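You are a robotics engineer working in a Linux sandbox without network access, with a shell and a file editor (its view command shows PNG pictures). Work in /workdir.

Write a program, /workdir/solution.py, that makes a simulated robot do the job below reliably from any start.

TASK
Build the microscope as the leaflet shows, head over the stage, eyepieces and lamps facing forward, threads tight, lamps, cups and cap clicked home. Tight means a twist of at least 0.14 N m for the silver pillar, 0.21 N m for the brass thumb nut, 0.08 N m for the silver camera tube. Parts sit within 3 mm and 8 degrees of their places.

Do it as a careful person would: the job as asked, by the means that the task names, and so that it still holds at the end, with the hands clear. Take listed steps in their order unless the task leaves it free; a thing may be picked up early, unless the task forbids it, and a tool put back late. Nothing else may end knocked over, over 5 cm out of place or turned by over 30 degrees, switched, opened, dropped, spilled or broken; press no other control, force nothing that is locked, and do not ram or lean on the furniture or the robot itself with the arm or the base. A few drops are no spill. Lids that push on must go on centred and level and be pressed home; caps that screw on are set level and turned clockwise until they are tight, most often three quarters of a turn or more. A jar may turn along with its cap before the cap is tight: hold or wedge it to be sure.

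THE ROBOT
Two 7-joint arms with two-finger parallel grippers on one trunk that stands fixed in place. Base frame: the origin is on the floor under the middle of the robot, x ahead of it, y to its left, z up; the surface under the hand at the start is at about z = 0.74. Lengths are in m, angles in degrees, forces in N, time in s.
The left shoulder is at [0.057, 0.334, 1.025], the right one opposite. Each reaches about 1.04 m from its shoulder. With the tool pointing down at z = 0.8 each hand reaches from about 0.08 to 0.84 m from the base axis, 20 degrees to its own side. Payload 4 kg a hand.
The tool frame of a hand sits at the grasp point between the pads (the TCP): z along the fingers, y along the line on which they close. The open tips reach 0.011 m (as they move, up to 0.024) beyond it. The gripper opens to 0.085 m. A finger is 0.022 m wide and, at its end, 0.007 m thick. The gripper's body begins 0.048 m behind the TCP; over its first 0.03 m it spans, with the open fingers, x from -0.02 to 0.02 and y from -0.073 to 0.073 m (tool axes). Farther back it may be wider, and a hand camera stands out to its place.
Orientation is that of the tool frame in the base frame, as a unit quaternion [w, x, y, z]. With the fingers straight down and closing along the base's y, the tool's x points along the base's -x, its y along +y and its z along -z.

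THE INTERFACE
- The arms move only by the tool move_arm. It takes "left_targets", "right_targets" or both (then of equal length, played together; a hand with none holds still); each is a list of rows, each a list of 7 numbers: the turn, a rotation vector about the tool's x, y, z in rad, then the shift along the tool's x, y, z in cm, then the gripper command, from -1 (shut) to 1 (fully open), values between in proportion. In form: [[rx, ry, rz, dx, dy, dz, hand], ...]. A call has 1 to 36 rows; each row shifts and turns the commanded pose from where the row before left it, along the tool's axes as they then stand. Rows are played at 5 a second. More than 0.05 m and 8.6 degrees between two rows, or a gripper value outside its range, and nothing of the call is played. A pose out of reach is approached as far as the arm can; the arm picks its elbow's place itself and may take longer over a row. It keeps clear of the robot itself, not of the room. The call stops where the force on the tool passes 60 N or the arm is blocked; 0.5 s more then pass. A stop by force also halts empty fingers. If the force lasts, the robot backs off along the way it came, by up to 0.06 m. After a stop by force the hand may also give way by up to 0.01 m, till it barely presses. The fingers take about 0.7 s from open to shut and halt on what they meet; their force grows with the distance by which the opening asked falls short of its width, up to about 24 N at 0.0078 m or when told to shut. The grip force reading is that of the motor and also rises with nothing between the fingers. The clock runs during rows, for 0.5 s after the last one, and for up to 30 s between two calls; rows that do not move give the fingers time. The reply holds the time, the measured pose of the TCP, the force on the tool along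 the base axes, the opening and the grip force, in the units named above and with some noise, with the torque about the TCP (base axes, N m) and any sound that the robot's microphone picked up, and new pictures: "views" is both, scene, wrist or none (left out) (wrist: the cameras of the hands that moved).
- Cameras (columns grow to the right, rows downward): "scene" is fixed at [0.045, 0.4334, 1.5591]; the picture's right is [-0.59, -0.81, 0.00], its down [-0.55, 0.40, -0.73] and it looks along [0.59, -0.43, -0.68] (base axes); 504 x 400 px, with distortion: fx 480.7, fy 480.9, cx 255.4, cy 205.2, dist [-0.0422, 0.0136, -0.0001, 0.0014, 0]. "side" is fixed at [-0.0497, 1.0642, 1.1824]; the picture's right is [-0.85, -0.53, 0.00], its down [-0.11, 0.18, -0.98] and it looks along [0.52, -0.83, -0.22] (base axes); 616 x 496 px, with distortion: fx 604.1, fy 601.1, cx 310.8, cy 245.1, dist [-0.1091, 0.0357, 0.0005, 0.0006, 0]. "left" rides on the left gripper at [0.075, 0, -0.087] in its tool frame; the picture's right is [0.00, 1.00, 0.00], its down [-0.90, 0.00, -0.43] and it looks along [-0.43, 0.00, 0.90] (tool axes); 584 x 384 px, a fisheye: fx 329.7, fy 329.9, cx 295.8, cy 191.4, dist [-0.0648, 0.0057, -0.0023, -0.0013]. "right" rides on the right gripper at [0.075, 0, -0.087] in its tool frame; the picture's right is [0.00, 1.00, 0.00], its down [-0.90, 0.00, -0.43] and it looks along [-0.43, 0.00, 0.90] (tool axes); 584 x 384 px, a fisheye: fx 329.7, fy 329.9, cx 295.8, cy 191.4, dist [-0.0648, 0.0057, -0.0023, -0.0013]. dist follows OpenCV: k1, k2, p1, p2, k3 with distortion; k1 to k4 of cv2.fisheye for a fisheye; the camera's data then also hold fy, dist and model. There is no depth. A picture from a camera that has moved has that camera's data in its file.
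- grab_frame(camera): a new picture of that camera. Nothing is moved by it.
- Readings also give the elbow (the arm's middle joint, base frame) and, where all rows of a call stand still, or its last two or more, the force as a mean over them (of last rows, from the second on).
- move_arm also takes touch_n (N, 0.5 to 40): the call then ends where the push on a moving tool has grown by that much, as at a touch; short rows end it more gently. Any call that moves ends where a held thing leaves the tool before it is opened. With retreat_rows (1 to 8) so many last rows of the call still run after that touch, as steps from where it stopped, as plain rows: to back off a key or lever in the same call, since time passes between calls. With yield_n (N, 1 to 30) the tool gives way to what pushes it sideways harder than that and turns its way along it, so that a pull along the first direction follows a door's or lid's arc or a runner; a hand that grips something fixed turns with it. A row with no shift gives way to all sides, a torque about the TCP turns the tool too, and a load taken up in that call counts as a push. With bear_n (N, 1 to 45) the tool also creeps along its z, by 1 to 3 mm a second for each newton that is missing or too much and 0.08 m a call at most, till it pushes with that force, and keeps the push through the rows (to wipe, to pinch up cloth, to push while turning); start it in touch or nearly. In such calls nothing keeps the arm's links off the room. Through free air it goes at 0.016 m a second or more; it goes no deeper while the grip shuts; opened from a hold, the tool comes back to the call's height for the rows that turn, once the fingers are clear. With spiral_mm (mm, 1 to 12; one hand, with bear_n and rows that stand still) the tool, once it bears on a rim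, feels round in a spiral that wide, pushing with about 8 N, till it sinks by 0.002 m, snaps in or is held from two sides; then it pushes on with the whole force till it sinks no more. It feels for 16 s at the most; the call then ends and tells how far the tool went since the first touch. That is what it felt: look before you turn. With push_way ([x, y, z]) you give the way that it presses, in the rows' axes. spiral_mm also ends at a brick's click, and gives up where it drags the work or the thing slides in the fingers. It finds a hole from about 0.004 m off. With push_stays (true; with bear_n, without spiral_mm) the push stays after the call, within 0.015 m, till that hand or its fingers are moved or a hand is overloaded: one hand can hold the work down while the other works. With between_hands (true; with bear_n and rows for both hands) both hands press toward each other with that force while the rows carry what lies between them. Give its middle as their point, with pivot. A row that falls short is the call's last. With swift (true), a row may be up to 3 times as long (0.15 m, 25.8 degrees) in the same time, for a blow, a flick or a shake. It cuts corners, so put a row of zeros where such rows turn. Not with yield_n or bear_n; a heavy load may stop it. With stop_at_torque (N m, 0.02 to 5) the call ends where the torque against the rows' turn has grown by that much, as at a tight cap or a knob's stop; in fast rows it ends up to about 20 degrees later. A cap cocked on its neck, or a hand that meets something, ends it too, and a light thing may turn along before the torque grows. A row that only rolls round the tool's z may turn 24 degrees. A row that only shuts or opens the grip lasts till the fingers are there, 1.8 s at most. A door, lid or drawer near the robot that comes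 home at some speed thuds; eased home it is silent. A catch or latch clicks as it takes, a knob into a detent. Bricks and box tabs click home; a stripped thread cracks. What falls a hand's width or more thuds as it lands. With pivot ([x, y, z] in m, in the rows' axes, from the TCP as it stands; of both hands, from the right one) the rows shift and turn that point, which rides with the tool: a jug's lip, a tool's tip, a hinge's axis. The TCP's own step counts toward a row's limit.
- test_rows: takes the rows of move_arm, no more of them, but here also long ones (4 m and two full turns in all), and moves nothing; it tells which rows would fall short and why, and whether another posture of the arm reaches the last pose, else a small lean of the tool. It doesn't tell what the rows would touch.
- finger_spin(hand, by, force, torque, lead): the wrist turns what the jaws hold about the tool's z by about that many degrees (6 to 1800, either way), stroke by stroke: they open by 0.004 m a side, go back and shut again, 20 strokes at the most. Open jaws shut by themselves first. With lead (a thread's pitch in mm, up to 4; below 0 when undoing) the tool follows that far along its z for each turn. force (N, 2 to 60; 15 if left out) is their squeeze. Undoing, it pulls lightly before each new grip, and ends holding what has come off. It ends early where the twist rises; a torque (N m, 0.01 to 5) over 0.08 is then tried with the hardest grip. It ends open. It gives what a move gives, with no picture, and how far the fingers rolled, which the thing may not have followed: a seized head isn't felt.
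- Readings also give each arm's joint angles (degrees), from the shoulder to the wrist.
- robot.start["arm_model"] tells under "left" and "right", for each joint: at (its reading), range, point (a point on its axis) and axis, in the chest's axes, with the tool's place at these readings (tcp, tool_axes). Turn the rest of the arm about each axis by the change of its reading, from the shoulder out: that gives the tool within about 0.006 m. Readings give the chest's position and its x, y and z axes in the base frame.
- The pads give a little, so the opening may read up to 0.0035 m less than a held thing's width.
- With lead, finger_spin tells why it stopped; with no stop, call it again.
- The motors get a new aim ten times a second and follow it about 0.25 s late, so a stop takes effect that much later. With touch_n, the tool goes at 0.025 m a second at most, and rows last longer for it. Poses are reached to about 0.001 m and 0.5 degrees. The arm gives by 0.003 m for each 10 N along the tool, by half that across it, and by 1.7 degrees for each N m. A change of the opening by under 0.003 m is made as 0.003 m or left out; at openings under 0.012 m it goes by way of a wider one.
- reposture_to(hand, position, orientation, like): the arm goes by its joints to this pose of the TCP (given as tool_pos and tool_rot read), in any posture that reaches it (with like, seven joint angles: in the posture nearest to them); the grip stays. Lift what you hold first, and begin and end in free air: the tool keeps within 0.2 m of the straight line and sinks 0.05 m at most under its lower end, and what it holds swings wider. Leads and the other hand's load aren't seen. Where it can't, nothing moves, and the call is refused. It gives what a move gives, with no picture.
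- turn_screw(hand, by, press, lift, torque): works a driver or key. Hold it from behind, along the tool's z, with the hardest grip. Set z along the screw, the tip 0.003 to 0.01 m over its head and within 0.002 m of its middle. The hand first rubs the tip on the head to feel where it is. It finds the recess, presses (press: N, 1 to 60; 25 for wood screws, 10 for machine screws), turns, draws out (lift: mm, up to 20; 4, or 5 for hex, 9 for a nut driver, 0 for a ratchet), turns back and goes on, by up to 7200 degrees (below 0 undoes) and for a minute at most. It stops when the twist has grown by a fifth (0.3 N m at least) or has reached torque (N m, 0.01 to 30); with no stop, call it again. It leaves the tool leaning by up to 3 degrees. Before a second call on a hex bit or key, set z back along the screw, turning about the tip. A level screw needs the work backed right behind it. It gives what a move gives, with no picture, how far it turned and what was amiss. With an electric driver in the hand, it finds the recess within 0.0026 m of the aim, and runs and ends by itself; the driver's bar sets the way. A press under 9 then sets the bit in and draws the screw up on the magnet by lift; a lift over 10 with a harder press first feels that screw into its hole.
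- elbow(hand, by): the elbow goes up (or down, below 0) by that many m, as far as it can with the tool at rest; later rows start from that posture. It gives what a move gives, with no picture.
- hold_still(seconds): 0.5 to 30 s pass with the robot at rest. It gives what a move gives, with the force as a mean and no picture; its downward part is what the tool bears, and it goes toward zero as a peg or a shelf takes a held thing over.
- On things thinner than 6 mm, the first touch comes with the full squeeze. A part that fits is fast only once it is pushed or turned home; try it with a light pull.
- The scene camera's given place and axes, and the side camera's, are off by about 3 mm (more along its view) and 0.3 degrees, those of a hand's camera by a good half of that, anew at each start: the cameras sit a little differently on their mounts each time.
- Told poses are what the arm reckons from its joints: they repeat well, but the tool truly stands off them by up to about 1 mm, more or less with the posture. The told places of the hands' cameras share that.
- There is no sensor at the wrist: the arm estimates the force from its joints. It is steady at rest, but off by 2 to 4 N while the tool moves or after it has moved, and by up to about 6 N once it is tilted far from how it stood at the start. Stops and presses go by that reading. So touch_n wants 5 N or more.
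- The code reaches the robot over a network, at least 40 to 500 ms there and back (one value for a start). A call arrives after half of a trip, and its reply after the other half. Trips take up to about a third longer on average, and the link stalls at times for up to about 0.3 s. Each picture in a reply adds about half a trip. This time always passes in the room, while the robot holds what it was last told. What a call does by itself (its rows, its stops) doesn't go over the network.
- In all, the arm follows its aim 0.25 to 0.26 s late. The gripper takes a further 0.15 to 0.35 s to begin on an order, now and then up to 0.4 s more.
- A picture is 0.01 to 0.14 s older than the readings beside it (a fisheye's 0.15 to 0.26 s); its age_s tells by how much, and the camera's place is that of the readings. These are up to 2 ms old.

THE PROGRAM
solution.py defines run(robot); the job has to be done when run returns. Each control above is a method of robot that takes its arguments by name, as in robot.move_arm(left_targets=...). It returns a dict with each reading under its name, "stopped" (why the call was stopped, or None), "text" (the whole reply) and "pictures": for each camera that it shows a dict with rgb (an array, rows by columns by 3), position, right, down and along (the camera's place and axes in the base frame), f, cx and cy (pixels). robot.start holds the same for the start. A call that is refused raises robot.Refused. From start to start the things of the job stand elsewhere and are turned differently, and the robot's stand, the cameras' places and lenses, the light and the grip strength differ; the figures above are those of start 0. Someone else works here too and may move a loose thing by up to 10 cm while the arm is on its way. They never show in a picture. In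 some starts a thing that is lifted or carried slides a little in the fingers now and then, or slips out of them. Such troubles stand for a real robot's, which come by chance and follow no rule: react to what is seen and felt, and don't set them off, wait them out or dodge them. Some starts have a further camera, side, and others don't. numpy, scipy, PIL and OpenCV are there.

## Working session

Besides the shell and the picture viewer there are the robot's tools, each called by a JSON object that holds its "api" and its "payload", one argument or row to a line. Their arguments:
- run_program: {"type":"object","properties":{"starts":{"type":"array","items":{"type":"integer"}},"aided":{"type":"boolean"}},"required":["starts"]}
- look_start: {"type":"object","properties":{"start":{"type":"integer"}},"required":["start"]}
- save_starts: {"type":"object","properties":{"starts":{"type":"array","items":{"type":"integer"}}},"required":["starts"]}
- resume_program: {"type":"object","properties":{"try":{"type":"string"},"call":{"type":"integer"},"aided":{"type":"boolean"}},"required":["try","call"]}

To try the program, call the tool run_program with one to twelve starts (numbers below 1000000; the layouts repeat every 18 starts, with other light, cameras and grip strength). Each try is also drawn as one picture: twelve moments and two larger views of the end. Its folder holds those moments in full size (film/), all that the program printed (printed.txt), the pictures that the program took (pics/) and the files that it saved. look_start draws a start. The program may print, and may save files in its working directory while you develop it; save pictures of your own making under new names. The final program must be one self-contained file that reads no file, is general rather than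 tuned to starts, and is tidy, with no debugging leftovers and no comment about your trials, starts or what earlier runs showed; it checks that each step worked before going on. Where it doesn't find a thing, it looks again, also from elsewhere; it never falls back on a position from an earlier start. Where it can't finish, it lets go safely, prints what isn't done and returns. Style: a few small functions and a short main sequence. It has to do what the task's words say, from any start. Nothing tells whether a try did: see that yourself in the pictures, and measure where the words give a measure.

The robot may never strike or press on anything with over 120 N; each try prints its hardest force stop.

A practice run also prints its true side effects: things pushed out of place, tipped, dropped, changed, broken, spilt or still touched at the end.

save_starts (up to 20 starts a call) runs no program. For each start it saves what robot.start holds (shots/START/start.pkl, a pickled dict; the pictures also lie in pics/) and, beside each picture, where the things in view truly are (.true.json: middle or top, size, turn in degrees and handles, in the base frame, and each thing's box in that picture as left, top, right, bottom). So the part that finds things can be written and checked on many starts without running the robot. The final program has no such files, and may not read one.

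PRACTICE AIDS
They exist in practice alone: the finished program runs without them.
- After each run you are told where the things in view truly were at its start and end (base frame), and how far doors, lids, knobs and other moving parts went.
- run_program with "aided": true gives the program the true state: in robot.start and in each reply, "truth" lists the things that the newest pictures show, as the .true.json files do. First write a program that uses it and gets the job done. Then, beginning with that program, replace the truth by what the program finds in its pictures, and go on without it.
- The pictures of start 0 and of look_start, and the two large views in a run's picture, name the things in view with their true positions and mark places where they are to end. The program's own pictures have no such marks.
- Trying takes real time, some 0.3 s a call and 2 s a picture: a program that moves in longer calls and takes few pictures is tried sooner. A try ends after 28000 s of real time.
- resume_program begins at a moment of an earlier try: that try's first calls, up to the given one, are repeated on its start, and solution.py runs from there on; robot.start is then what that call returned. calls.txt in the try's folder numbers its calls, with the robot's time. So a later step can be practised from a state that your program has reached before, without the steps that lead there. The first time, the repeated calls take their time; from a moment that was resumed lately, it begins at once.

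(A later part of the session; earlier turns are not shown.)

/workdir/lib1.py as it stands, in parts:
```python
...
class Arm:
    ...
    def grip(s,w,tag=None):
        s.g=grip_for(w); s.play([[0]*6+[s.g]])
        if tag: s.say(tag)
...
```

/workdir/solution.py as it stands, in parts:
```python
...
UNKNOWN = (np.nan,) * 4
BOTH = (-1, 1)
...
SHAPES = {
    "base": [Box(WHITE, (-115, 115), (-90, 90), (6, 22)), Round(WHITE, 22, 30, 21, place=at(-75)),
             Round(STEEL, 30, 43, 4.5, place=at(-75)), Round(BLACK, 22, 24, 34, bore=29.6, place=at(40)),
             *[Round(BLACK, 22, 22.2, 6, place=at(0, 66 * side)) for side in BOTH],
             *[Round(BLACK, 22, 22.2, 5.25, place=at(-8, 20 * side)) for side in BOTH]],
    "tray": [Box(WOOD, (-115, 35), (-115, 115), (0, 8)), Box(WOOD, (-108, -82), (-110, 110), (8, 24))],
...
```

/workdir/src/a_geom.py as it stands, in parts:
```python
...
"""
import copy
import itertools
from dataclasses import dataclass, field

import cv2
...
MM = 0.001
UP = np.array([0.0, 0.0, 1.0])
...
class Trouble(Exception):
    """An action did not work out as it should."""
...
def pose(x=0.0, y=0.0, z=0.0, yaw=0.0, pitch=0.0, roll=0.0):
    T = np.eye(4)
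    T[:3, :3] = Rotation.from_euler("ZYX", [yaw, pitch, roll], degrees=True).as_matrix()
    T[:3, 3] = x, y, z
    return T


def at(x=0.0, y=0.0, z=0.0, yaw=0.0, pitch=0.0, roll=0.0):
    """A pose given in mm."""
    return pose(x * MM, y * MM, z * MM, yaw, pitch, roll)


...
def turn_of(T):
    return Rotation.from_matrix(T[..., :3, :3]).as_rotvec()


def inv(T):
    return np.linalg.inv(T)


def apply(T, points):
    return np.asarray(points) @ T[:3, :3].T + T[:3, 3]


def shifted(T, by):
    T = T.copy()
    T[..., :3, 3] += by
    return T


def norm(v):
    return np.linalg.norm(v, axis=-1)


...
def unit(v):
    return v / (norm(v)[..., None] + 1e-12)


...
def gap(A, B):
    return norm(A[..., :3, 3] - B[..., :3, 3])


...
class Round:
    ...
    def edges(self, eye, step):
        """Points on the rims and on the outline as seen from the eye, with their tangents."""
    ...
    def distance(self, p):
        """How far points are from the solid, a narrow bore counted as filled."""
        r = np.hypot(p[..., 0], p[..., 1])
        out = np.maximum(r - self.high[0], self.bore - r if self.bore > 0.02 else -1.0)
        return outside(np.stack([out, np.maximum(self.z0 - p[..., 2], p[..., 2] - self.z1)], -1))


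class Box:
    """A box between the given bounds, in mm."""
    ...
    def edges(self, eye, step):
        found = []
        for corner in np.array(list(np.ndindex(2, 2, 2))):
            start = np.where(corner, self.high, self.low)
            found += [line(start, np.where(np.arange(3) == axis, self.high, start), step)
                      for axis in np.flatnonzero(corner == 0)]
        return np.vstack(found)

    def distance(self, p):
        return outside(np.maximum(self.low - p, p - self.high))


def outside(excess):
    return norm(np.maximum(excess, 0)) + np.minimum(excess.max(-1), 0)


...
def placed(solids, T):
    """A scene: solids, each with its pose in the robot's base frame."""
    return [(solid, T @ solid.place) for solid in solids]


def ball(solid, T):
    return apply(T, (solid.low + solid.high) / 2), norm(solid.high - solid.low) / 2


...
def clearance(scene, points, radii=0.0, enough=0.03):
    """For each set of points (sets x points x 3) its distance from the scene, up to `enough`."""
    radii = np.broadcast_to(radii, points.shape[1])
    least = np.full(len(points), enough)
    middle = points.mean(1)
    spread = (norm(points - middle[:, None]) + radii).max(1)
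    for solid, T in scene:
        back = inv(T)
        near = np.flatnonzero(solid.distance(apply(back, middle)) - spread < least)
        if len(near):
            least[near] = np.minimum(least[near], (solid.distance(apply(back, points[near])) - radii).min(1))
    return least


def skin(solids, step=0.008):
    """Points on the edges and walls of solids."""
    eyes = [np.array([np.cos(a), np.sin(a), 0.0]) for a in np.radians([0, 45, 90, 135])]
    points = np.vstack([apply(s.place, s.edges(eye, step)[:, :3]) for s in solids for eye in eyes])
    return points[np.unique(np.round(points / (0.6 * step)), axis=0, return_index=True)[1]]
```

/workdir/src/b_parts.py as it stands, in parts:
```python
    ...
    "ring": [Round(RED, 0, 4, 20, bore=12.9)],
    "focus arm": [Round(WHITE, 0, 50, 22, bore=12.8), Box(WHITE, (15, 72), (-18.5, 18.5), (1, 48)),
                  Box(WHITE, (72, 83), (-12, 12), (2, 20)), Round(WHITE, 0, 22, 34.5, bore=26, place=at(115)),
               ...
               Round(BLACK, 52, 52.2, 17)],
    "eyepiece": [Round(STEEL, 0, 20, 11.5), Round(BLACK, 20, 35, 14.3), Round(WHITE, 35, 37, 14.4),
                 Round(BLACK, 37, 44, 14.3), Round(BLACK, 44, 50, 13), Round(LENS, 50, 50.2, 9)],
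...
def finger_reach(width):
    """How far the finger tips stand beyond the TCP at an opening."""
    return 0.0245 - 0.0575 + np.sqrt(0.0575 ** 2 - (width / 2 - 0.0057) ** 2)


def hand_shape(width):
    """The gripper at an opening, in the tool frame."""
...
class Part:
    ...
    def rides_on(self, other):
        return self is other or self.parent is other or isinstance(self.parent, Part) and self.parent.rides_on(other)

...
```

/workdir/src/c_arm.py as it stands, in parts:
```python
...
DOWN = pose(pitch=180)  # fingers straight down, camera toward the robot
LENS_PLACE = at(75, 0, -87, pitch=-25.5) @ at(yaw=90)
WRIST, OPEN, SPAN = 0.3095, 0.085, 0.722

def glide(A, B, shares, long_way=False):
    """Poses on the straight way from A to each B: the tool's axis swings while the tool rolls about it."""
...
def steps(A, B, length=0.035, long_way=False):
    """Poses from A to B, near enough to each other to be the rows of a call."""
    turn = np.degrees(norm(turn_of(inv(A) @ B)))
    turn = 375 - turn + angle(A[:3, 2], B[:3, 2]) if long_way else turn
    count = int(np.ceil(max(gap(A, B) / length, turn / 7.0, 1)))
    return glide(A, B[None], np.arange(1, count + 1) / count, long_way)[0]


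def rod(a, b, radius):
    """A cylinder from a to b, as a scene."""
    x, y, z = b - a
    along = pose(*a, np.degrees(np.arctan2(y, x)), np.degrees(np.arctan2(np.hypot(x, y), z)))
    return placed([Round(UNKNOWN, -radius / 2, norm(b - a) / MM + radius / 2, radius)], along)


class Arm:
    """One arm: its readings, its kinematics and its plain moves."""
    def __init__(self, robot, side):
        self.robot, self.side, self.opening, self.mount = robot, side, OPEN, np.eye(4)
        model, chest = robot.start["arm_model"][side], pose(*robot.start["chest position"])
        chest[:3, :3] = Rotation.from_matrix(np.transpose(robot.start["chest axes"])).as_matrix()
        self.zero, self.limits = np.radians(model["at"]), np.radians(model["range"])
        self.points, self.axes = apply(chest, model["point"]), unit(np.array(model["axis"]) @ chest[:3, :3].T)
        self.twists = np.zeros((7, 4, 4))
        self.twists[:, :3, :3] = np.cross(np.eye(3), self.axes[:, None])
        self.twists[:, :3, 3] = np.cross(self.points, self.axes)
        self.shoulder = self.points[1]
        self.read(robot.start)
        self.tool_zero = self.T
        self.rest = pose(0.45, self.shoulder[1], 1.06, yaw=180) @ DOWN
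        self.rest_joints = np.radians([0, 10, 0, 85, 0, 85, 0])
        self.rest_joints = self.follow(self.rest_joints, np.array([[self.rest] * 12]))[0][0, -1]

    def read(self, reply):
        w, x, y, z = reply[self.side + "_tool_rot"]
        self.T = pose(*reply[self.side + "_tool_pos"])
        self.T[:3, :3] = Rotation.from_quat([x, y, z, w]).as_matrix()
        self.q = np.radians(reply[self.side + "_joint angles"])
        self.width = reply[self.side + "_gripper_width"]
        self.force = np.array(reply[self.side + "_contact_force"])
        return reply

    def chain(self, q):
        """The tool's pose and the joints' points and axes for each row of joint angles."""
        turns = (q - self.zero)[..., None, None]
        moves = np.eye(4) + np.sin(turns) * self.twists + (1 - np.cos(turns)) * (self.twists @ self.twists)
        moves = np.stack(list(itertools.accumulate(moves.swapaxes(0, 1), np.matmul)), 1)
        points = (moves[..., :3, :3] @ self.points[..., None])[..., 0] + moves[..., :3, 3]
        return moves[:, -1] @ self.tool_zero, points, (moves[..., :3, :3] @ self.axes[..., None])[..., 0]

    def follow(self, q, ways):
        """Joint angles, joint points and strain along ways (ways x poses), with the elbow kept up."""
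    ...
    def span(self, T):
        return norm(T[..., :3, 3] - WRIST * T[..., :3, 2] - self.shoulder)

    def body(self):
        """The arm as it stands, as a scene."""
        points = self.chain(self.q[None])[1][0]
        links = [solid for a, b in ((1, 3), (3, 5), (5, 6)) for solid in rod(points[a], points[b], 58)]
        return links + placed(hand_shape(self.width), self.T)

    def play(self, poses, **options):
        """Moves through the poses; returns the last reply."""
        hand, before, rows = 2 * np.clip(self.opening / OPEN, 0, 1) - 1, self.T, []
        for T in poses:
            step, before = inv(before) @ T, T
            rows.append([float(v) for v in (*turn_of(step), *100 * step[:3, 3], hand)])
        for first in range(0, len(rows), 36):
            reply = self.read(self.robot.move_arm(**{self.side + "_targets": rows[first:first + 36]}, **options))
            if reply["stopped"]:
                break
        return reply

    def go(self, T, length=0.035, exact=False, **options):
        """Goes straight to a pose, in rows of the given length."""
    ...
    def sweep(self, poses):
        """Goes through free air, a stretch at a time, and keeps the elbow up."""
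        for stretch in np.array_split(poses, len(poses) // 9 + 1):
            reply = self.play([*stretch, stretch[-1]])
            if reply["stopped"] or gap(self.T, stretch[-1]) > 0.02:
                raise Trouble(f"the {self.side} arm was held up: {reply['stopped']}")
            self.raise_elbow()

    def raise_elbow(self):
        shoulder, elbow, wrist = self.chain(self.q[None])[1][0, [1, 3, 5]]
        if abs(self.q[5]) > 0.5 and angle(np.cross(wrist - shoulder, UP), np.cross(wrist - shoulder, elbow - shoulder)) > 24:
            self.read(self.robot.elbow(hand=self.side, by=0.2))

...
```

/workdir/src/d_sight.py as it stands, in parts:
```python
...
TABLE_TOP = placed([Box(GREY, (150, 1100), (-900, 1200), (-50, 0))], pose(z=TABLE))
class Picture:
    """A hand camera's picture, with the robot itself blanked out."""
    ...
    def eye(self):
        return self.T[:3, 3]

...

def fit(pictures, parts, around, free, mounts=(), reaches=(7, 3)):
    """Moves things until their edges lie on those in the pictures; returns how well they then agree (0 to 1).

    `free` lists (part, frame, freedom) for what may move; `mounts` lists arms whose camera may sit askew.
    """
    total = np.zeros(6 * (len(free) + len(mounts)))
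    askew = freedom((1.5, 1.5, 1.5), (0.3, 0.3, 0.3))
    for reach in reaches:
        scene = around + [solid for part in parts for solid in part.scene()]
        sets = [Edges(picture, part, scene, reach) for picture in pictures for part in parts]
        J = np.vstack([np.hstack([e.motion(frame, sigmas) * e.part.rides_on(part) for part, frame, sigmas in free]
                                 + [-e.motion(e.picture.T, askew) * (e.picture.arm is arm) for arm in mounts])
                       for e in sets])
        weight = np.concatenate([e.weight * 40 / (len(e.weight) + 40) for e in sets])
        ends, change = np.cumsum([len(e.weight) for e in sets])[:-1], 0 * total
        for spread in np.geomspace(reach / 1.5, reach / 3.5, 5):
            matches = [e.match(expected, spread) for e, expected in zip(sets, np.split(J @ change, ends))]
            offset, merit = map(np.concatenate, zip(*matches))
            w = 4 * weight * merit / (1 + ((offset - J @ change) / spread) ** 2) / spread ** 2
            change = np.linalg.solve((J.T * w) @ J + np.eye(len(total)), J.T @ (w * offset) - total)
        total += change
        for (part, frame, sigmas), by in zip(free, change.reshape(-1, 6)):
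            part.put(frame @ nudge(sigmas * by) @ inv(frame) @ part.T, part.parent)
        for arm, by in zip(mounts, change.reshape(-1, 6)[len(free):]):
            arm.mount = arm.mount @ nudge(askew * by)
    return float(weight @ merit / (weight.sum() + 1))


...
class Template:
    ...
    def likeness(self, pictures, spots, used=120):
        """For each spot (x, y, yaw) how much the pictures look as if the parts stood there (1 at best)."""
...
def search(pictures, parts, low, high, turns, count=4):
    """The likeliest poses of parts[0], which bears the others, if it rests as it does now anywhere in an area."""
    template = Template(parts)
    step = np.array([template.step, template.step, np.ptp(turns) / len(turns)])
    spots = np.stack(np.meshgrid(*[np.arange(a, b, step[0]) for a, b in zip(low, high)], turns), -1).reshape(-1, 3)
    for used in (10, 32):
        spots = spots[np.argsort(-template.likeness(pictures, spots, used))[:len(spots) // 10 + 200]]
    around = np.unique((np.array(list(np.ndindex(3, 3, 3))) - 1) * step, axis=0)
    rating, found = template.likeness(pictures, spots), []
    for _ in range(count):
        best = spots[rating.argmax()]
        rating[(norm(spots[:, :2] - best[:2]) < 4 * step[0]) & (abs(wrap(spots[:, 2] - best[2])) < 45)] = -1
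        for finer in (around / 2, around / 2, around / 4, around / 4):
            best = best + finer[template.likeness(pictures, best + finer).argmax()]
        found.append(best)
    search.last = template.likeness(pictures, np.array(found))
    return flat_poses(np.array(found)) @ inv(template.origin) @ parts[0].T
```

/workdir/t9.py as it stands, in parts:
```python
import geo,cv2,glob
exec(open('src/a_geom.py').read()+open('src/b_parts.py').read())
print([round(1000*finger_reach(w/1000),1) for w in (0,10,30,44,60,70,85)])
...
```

View /workdir/v/a.png

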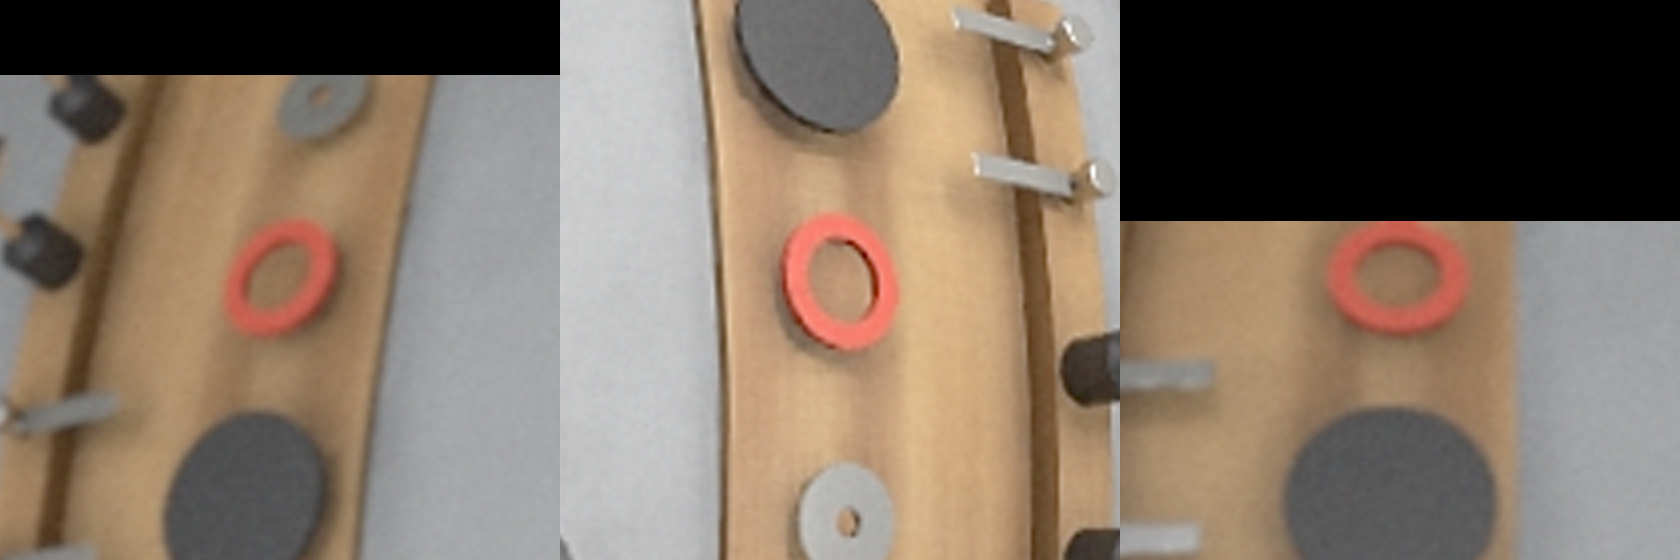

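```bash
cd /workdir && python3 - <<'E'
import re
p='src/a_geom.py'; s=open(p).read()
s=s.replace("import copy\nimport itertools\n","import copy\nimport functools\nimport itertools\n")
a=s.index('def skin(')
s=s[:a]+'''def skin(solids, step=0.008):
    """Points all over the surfaces of solids."""
    found = []
    for solid in solids:
        axes = [np.linspace(a, b, int((b - a) / step) + 2) for a, b in zip(solid.low, solid.high)]
        grid = np.stack(np.meshgrid(*axes), -1).reshape(-1, 3)
        points = np.vstack([solid.edges(UP, step)[:, :3], grid[abs(solid.distance(grid) + step / 3) < step / 2]])
        found.append(apply(solid.place, points))
    points = np.vstack(found)
    return points[np.unique(np.round(points / (0.6 * step)), axis=0, return_index=True)[1]]


def patches(points):
    """Sorts points into sets of 24 near neighbours."""
    if len(points) <= 24:
        return np.resize(points, (1, 24, 3))
    points = points[np.argsort(points[:, np.ptp(points, axis=0).argmax()])]
    half = 24 * ((len(points) + 23) // 48)
    return np.vstack([patches(points[:half]), patches(points[half:])])


def room_left(scene, poses, sets):
    """How far each set of points stays from the scene when it rides with each of the poses."""
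    points = sets.reshape(-1, 3) @ poses[:, :3, :3].swapaxes(1, 2) + poses[:, None, :3, 3]
    return clearance(scene, points.reshape(-1, *sets.shape[1:])).reshape(len(poses), -1)
'''
s=s.replace('''    for solid, T in scene:
        back = inv(T)
        near =''','''    low, high = middle.min(0) - spread.max() - enough, middle.max(0) + spread.max() + enough
    for solid, T in scene:
        centre, radius = ball(solid, T)
        if outside(np.maximum(low - centre, centre - high)) > radius:
            continue
        back = inv(T)
        near =''')
open(p,'w').write(s)

p='src/d_sight.py'; s=open(p).read()
s=s.replace("    search.last = template.likeness(pictures, np.array(found))\n","")
open(p,'w').write(s)

p='src/c_arm.py'; s=open(p).read()
s=s.replace("self.robot, self.side, self.opening, self.mount = robot, side, OPEN, np.eye(4)","self.robot, self.side, self.opening, self.mount = robot, side, OPEN, np.eye(4)\n        self.steadies, self.clicks = None, 0")
s=s.replace('''        self.force = np.array(reply[self.side + "_contact_force"])
        return reply
''','''        self.force = np.array(reply[self.side + "_contact_force"])
        self.clicks += sum(row.startswith("heard") and ("snap" in row or "click" in row) for row in reply["text"].split("\\n"))
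        dbg_reply(self, reply)  # DBG
        return reply

    def call(self, control, **arguments):
        try:
            return self.read(getattr(self.robot, control)(**arguments))
        except self.robot.Refused as refusal:
            raise Trouble(f"the robot refused a move: {refusal}") from refusal
''')
s=s.replace('''self.read(self.robot.move_arm(**{self.side + "_targets": rows[first:first + 36]}, **options))''','''self.call("move_arm", **{self.side + "_targets": rows[first:first + 36]}, **options)''')
s=s.replace('''self.read(self.robot.elbow(hand=self.side, by=0.2))''','''self.call("elbow", hand=self.side, by=0.2)''')
s=s.replace('''    def body(self):
        """The arm as it stands, as a scene."""
        points = self.chain(self.q[None])[1][0]
        links = [solid for a, b in ((1, 3), (3, 5), (5, 6)) for solid in rod(points[a], points[b], 58)]
        return links + placed(hand_shape(self.width), self.T)
''','''    def within_reach(self, T):
        """Poses drawn toward the shoulder, on their level, as far as the arm's length asks."""
        out = T[..., :3, 3] - WRIST * T[..., :3, 2] - self.shoulder
        excess = norm(out[..., :2]) - np.sqrt(np.maximum(SPAN ** 2 - out[..., 2] ** 2, 0.01))
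        return shifted(T, -unit(out * [1, 1, 0]) * np.maximum(excess, 0)[..., None])

    def body(self, resting=False):
        """The arm as it stands, or as it stands at rest, as a scene."""
        T, points, _ = self.chain((self.rest_joints if resting else self.q)[None])
        links = [solid for a, b in ((1, 3), (3, 5), (5, 6)) for solid in rod(*points[0, [a, b]], LINK / MM)]
        return links + placed(hand_shape(self.width), T[0] if resting else self.T)
''')
s=s.replace("WRIST, OPEN, SPAN = 0.3095, 0.085, 0.722","WRIST, SPAN, LINK, OPEN = 0.3095, 0.722, 0.058, 0.085")
open(p,'w').write(s)
E
cat > src/e_plan.py <<'E'


# ---------------------------------------------------------------- the bench

class Bench:
    """The robot, the room and the parts, as they are believed to stand."""

    def __init__(self, robot):
        self.robot, self.parts, self.wall = robot, [], -0.54
        self.arms = [Arm(robot, side) for side in ("right", "left")]

    def all(self, kind):
        return [part for part in self.parts if part.kind == kind]

    def one(self, kind):
        return self.all(kind)[0]

    def riding(self, bearer):
        return [part for part in self.parts if part.rides_on(bearer)]

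    def other(self, arm):
        return self.arms[arm is self.arms[0]]

    def scene(self, without=()):
        return TABLE_TOP + [solid for part in self.parts if part not in without for solid in part.scene()]

    def obstacles(self, arm, without=()):
        """All that an arm has to keep clear of; the other arm is at rest unless it steadies something."""
        room = [Box(UNKNOWN, (-400, 1200), (self.wall / MM, -1500), (0, 2000)),
                Box(UNKNOWN, (1020, 1200), (-1000, 1200), (0, 2000)), Box(UNKNOWN, (-200, 170), (-220, 220), (0, 1700))]
        other = self.other(arm)
        return self.scene([*without, *self.riding(arm)]) + placed(room, np.eye(4)) + other.body(not other.steadies)

    def look(self, arm):
        shot = self.robot.grab_frame(camera=arm.side)["pictures"][arm.side]
        dbg_look(self, arm, shot)  # DBG
        return Picture(shot, arm, placed(hand_shape(arm.width), arm.T) + self.other(arm).body())


# ---------------------------------------------------------------- grips

BACK = 0.05  # a hand comes to a grip, and leaves it, along its own axis over this length
ALL_ROUND = range(0, 360, 15)


@dataclass
class Grip:
    """The tool's pose in a part's frame, the part's width there, and how unwelcome the grip is."""
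    T: np.ndarray
    width: float
    cost: float

    @property
    def opening(self):
        return min(self.width + 0.012, OPEN)


def pinch(point, width, beyond, tilts, turns=(0,), cost=0.0):
    """Grips round a point of a part, with the finger tips so many mm beyond it."""
    depth = at(z=beyond - finger_reach(width * MM) / MM)
    return [Grip(at(*point, turn, tilt) @ DOWN @ depth, width * MM, cost + (tilt / 60) ** 2 + 0.3 * (tilt < 0))
            for tilt in tilts for turn in turns]


def nip(floor, width, tilts):
    """Grips on a flat part, with the lowest corner of the fingers `floor` mm over its underside."""
    return [Grip(at(z=floor + 5 * np.sin(np.radians(tilt)), pitch=tilt) @ DOWN
                 @ at(6 * np.sign(tilt), 0, -finger_reach(width * MM) / MM), width * MM, tilt / 15)
            for tilt in tilts]


ANY_TILT = (-45, -30, -15, 0, 15, 30, 45, 60, 75, 90)
GRIPS = {
    "base": nip(24, 42, (0, 15, 30)),
    "plate": nip(1.2, 58, (0, 10, 20)),
    "clip": pinch((0, 0, 18.5), 12.8, 9.5, (0, 15, 30, 45), ALL_ROUND),
    "pillar": pinch((0, 0, 128), 25, 13.5, ANY_TILT),
    "lamp": pinch((0, 0, 16.5), 22, 9, (45, 60, 70), ALL_ROUND)
    + pinch((17, 0, 80), 17.6, 15, (-30, -15, 0, 15, 30), (0, 180), cost=4),
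    "sleeve": pinch((0, 0, 80), 34, 12, ANY_TILT),
    "ring": nip(-2, 40, (0, 10, 20, 30)),
    "focus arm": pinch((52, 0, 25), 70, 14, ANY_TILT, (0, 180)),
    "washer": nip(-2.5, 34, (0, 10, 20, 30)),
    "nut": nip(2.5, 31.4, (0, 15, 30, 45)),
    "cap": nip(2.5, 15.8, (0, 15, 30, 45)),
    "head": pinch((0, 0, 104), 56, 11.5, (-10, 0, 10), (90, 270))
    + pinch((0, 0, 72), 62, 12, (70, 80, 90), ALL_ROUND, cost=2),
    "tube": pinch((0, 0, 36), 29, 12, ANY_TILT),
    "camera": pinch((0, 0, 39), 43.6, 11, ANY_TILT),
    "eyepiece": pinch((0, 0, 39), 28.8, 10, ANY_TILT),
    "cup": nip(3, 36, (0, 15, 30, 45, 55)),
}
HEAD_HOLDS = [grip for s in BOTH for grip in pinch((0, 34 * s, 100), 56, 13, (75, 90), (90 * s,))
              + pinch((0, 34 * s, 100), 56, 13, (-75, -90), (-90 * s,))]
ROUND = {"plate", "pillar", "sleeve", "ring", "washer", "nut", "cap", "tube", "camera", "eyepiece", "cup"}


def alike(kind, T):
    """The poses in which a part fills the same space as at T."""
    return np.array([T @ pose(yaw=turn) for turn in (ALL_ROUND if kind in ROUND else [0])])


@functools.cache
def hand_patches(width_mm):
    """The surface of the hand, less the ends of the fingers, which may come close to things."""
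    solids = hand_shape(width_mm * MM)
    points = np.vstack([skin(solids[:1] + solids[6:], 0.008), skin(solids[1:6], 0.018)])
    points[:, 2] = np.minimum(points[:, 2], finger_reach(width_mm * MM) - 0.004)
    return patches(points)


@functools.cache
def part_patches(kind):
    return patches(skin(SHAPES[kind], 0.012))


def link_room(scene, joints):
    """How far the upper arm's end, the forearm and the wrist stay from the scene in each posture."""
    shares = np.linspace(0, 1, 6)[:, None]
    points = [joints[:, a, None] * (1 - shares) + joints[:, b, None] * shares for a, b in ((3, 5), (5, 6))]
    return clearance(scene, np.concatenate(points, 1), LINK)


def crowding(room, least, ample):
    """The cost of passing near things: nothing with ample room, forbidden with less than the least."""
    return np.where(room < least, np.inf, np.maximum(1 - room / ample, 0) ** 2)


def rate(arm, scene, stations, opening):
    """What it costs an arm to take its hand through each row of stations (rows x poses)."""
    cost = np.where((arm.span(stations) < SPAN).all(1), 0.0, np.inf)
    left = np.flatnonzero(cost == 0)
    if len(left):
        lead = arm.within_reach(glide(arm.rest, stations[left, 0], np.linspace(0.1, 0.9, 8)))
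        _, joints, strain = (v[:, 8:] for v in arm.follow(arm.rest_joints, np.concatenate([lead, stations[left]], 1)))
        room = link_room(scene, joints.reshape(-1, 7, 3)).reshape(len(left), -1)
        cost[left] = np.where(strain.max(1) < 1, 3 * strain.max(1), np.inf) + 5 * crowding(room, 0.008, 0.03).max(1)
        left = np.flatnonzero(np.isfinite(cost))
    if len(left):
        room = room_left(scene, stations[left].reshape(-1, 4, 4), hand_patches(round(opening / MM)))
        cost[left] += 0.3 * crowding(room, 0.002, 0.015).reshape(len(left), -1).sum(1)
    return cost


def rate_grips(arm, scene, grips, poses, lift):
    """The cost of each grip on a part at each of the poses, if the part is to come or go by the vector `lift`."""
    cost = np.full((len(grips), len(poses)), np.inf)
    for opening in {grip.opening for grip in grips}:
        rows = [k for k, grip in enumerate(grips) if grip.opening == opening]
        tools = np.concatenate([poses @ grips[k].T for k in rows])
        stations = np.stack([tools @ pose(z=-BACK), tools, shifted(tools, lift)], 1)
        cost[rows] = rate(arm, scene, stations, opening).reshape(len(rows), -1)
    return cost


def fitting(kind, grips):
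    """The cost of each grip, with that of the fingers coming near the part's own edges."""
    part = placed(SHAPES[kind], np.eye(4))
    rooms = [room_left(part, np.array([grip.T @ pose(z=-back) for back in (0, 0.015, 0.03)]),
                       hand_patches(round(grip.opening / MM))).min() for grip in grips]
    return np.array([grip.cost for grip in grips]) + 2 * crowding(np.array(rooms), 0.0, 0.006)


@dataclass(order=True)
class Plan:
    """Which arm takes a part by which grip, and the part's poses to go with it at the start and at the goal."""
    cost: float
    arm: Arm = field(compare=False)
    grip: Grip = field(compare=False)
    start: np.ndarray = field(compare=False)
    goal: np.ndarray = field(compare=False)


def plan_grip(bench, part, grips, goals=None, lift=0.0 * UP, arms=None, starts=None):
    """The best way to grip a part and, if goals are given, to bring it to one of them from `lift` away."""
    starts, own, plans = alike(part.kind, part.T) if starts is None else starts, fitting(part.kind, grips), []
    for arm in arms or [arm for arm in bench.arms if not arm.steadies]:
        scene = bench.obstacles(arm, [part])
        taking = rate_grips(arm, scene, grips, starts, (0.0 if goals is None else 0.025) * UP)
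        good = np.flatnonzero(np.isfinite(own + taking.min(1)))
        if len(good):
            giving = np.zeros((len(good), 1)) if goals is None else rate_grips(arm, scene, [grips[k] for k in good], goals, lift)
            cost = own[good] + taking[good].min(1) + giving.min(1)
            k = cost.argmin()
            goal = None if goals is None else goals[giving[k].argmin()]
            plans.append(Plan(cost[k], arm, grips[good[k]], starts[taking[good[k]].argmin()], goal))
    return min((plan for plan in plans if np.isfinite(plan.cost)), default=None)


# ---------------------------------------------------------------- ways through free air

def detours(arm, goal):
    """Lists of stops on the way to a goal, from the straight way to wide ones."""
    def over(T, z):
        return arm.within_reach(shifted(T, max(z - T[2, 3], 0) * UP))
    yield [goal]
    for z in (0.9, 0.96, 1.02, 1.08, 1.14):
        if z > min(arm.T[2, 3], goal[2, 3]):
            yield [over(arm.T, z), over(goal, z), goal]
    for z in (1.0, 1.12):
        for middle in (arm.rest, shifted(arm.rest, [-0.08, -0.5 * arm.shoulder[1], 0.06])):
            yield [over(arm.T, z), middle, over(goal, z), goal]
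            yield [arm.within_reach(arm.T @ pose(z=-BACK)), middle, arm.within_reach(goal @ pose(z=-BACK)), goal]


def risk(arm, scene, sets, way):
    """By how much a way overtaxes the arm or comes too near to things; at most 1 for a good way."""
    poses = np.concatenate([arm.T[None], way])
    _, joints, strain = (v[0] for v in arm.follow(arm.q, poses[None]))
    gone = np.r_[0, np.cumsum(gap(poses[1:], poses[:-1]))]
    worst = (strain / np.maximum(1, strain[0] * 1.2 - 5 * gone)).max()
    for room in (room_left(scene, poses, sets), link_room(scene, joints)[:, None]):
        wanted = np.minimum(room[0] - 0.002 + 0.2 * gone[:, None], room[-1] - 0.002 + 0.2 * (gone[-1] - gone)[:, None])
        worst = max(worst, 1 + (np.minimum(wanted, 0.025) - room).max() / 0.01)
    return worst


def find_way(bench, arm, goal):
    """The first good way to a goal, or else the least risky one, as its risk and its legs."""
    scene, sets, ways = bench.obstacles(arm), hand_patches(round(max(arm.width, arm.opening) / MM)), []
    for part in bench.riding(arm):
        sets = np.vstack([sets, apply(inv(arm.T) @ part.T, part_patches(part.kind))])
    for stops in detours(arm, goal):
        ends = list(zip([arm.T] + stops, stops))
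        turning = np.argmax([norm(turn_of(inv(A) @ B)) for A, B in ends])
        for long_way in (False, True):
            legs = [steps(A, B, long_way=long_way and k == turning) for k, (A, B) in enumerate(ends)]
            legs = [arm.within_reach(leg) for leg, (A, B) in zip(legs, ends) if not np.allclose(A, B, atol=0.002)]
            ways.append((risk(arm, scene, sets, np.concatenate(legs + [goal[None]])), legs))
            if ways[-1][0] <= 1:
                return ways[-1]
    return min(ways, key=lambda way: way[0])


def travel(bench, arm, goal):
    """Takes a hand, with what it holds, through free air to a pose; an idle other hand makes way first."""
    other = bench.other(arm)
    if goal is not arm.rest and not other.steadies and gap(other.T, other.rest) > 0.01:
        travel(bench, other, other.rest)
    danger, legs = find_way(bench, arm, goal)
    dbg(f"   way {arm.side[0]} risk {danger:.2f} legs {[len(leg) for leg in legs]}") if danger > 1 else 0  # DBG
    if danger > 2.5:
        raise Trouble(f"the {arm.side} arm finds no free way")
    for leg in legs:
        arm.sweep(leg)
    arm.go(goal)
E
cat > src/0_dbg.py <<'E'
import pickle, time, traceback
DBG = dict(clock=0, looks=[], truth=None)
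def dbg(*a): print(f"{DBG['clock']:.0f}", *a)
def dbg_reply(arm, r):
    DBG['clock'] = r['clock']; DBG['last'] = r
    extra = [l[:110] for l in r['text'].split('\n') if not l.startswith(('left_', 'right_', 'clock', 'chest', 'strokes', 'fingers rolled')) and 'joints allow' not in l and 'changed by as much' not in l and l.strip()]
    if extra: dbg('   !', arm.side[0], *extra)
def dbg_look(bench, arm, shot):
    other = bench.other(arm)
    DBG['looks'].append(dict(clock=DBG['clock'], side=arm.side, T=arm.T, q=arm.q, width=arm.width, mount=arm.mount, oT=other.T, oq=other.q, owidth=other.width, shot={k: v for k, v in shot.items() if k != 'rgb'},
        parts=[(p.kind, p.T, bench.parts.index(p.parent) if p.parent in bench.parts else getattr(p.parent, 'side', None), p.built_in) for p in bench.parts]))
def dbg_save(): pickle.dump(DBG['looks'], open('looks.pkl', 'wb'))
def dbg_off(A, B):
    D = inv(A) @ B
    return ' '.join(f'{v:.1f}' for v in D[:3, 3] / MM) + ' | ' + ' '.join(f'{v:.1f}' for v in np.degrees(turn_of(D)))
E
ls runs/019_start5 runs/019_start5/pics | head -30; head -c 600 runs/019_start5/calls.txt
```

```text
runs/019_start5:
calls.txt
film
film.png
log.pkl
pics
printed.txt
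solution.py

runs/019_start5/pics:
000_left.json
000_left.png
000_right.json
000_right.png
000_scene.json
000_scene.png
000_side.json
000_side.png
017_left.json
017_left.png
020_left.json
020_left.png
029_left.json
029_left.png
033_left.json
033_left.png
036_left.json
036_left.png
040_left.json
040_left.png
1 1.3 s move_arm
2 4.0 s move_arm
3 6.6 s move_arm
4 9.1 s move_arm
5 10.2 s move_arm
6 12.9 s move_arm
7 15.6 s move_arm
8 18.0 s move_arm
9 19.2 s hold_still
10 21.5 s move_arm
11 23.8 s move_arm
12 24.8 s move_arm
13 25.0 s grab_frame
14 27.2 s move_arm
15 28.2 s move_arm
16 28.4 s grab_frame
17 31.3 s move_arm
18 33.9 s move_arm
19 35.7 s elbow
20 38.2 s move_arm
21 39.7 s elbow
22 40.8 s move_arm
23 40.9 s grab_frame
24 43.3 s move_arm
25 44.4 s move_arm
26 44.5 s grab_frame
27 46.7 s move_arm
28 47.8 s move_arm
29 47.9 s grab_frame
30 50.1 s move_arm
31 51.2 s move_arm
32 51.3 s grab_fra
```

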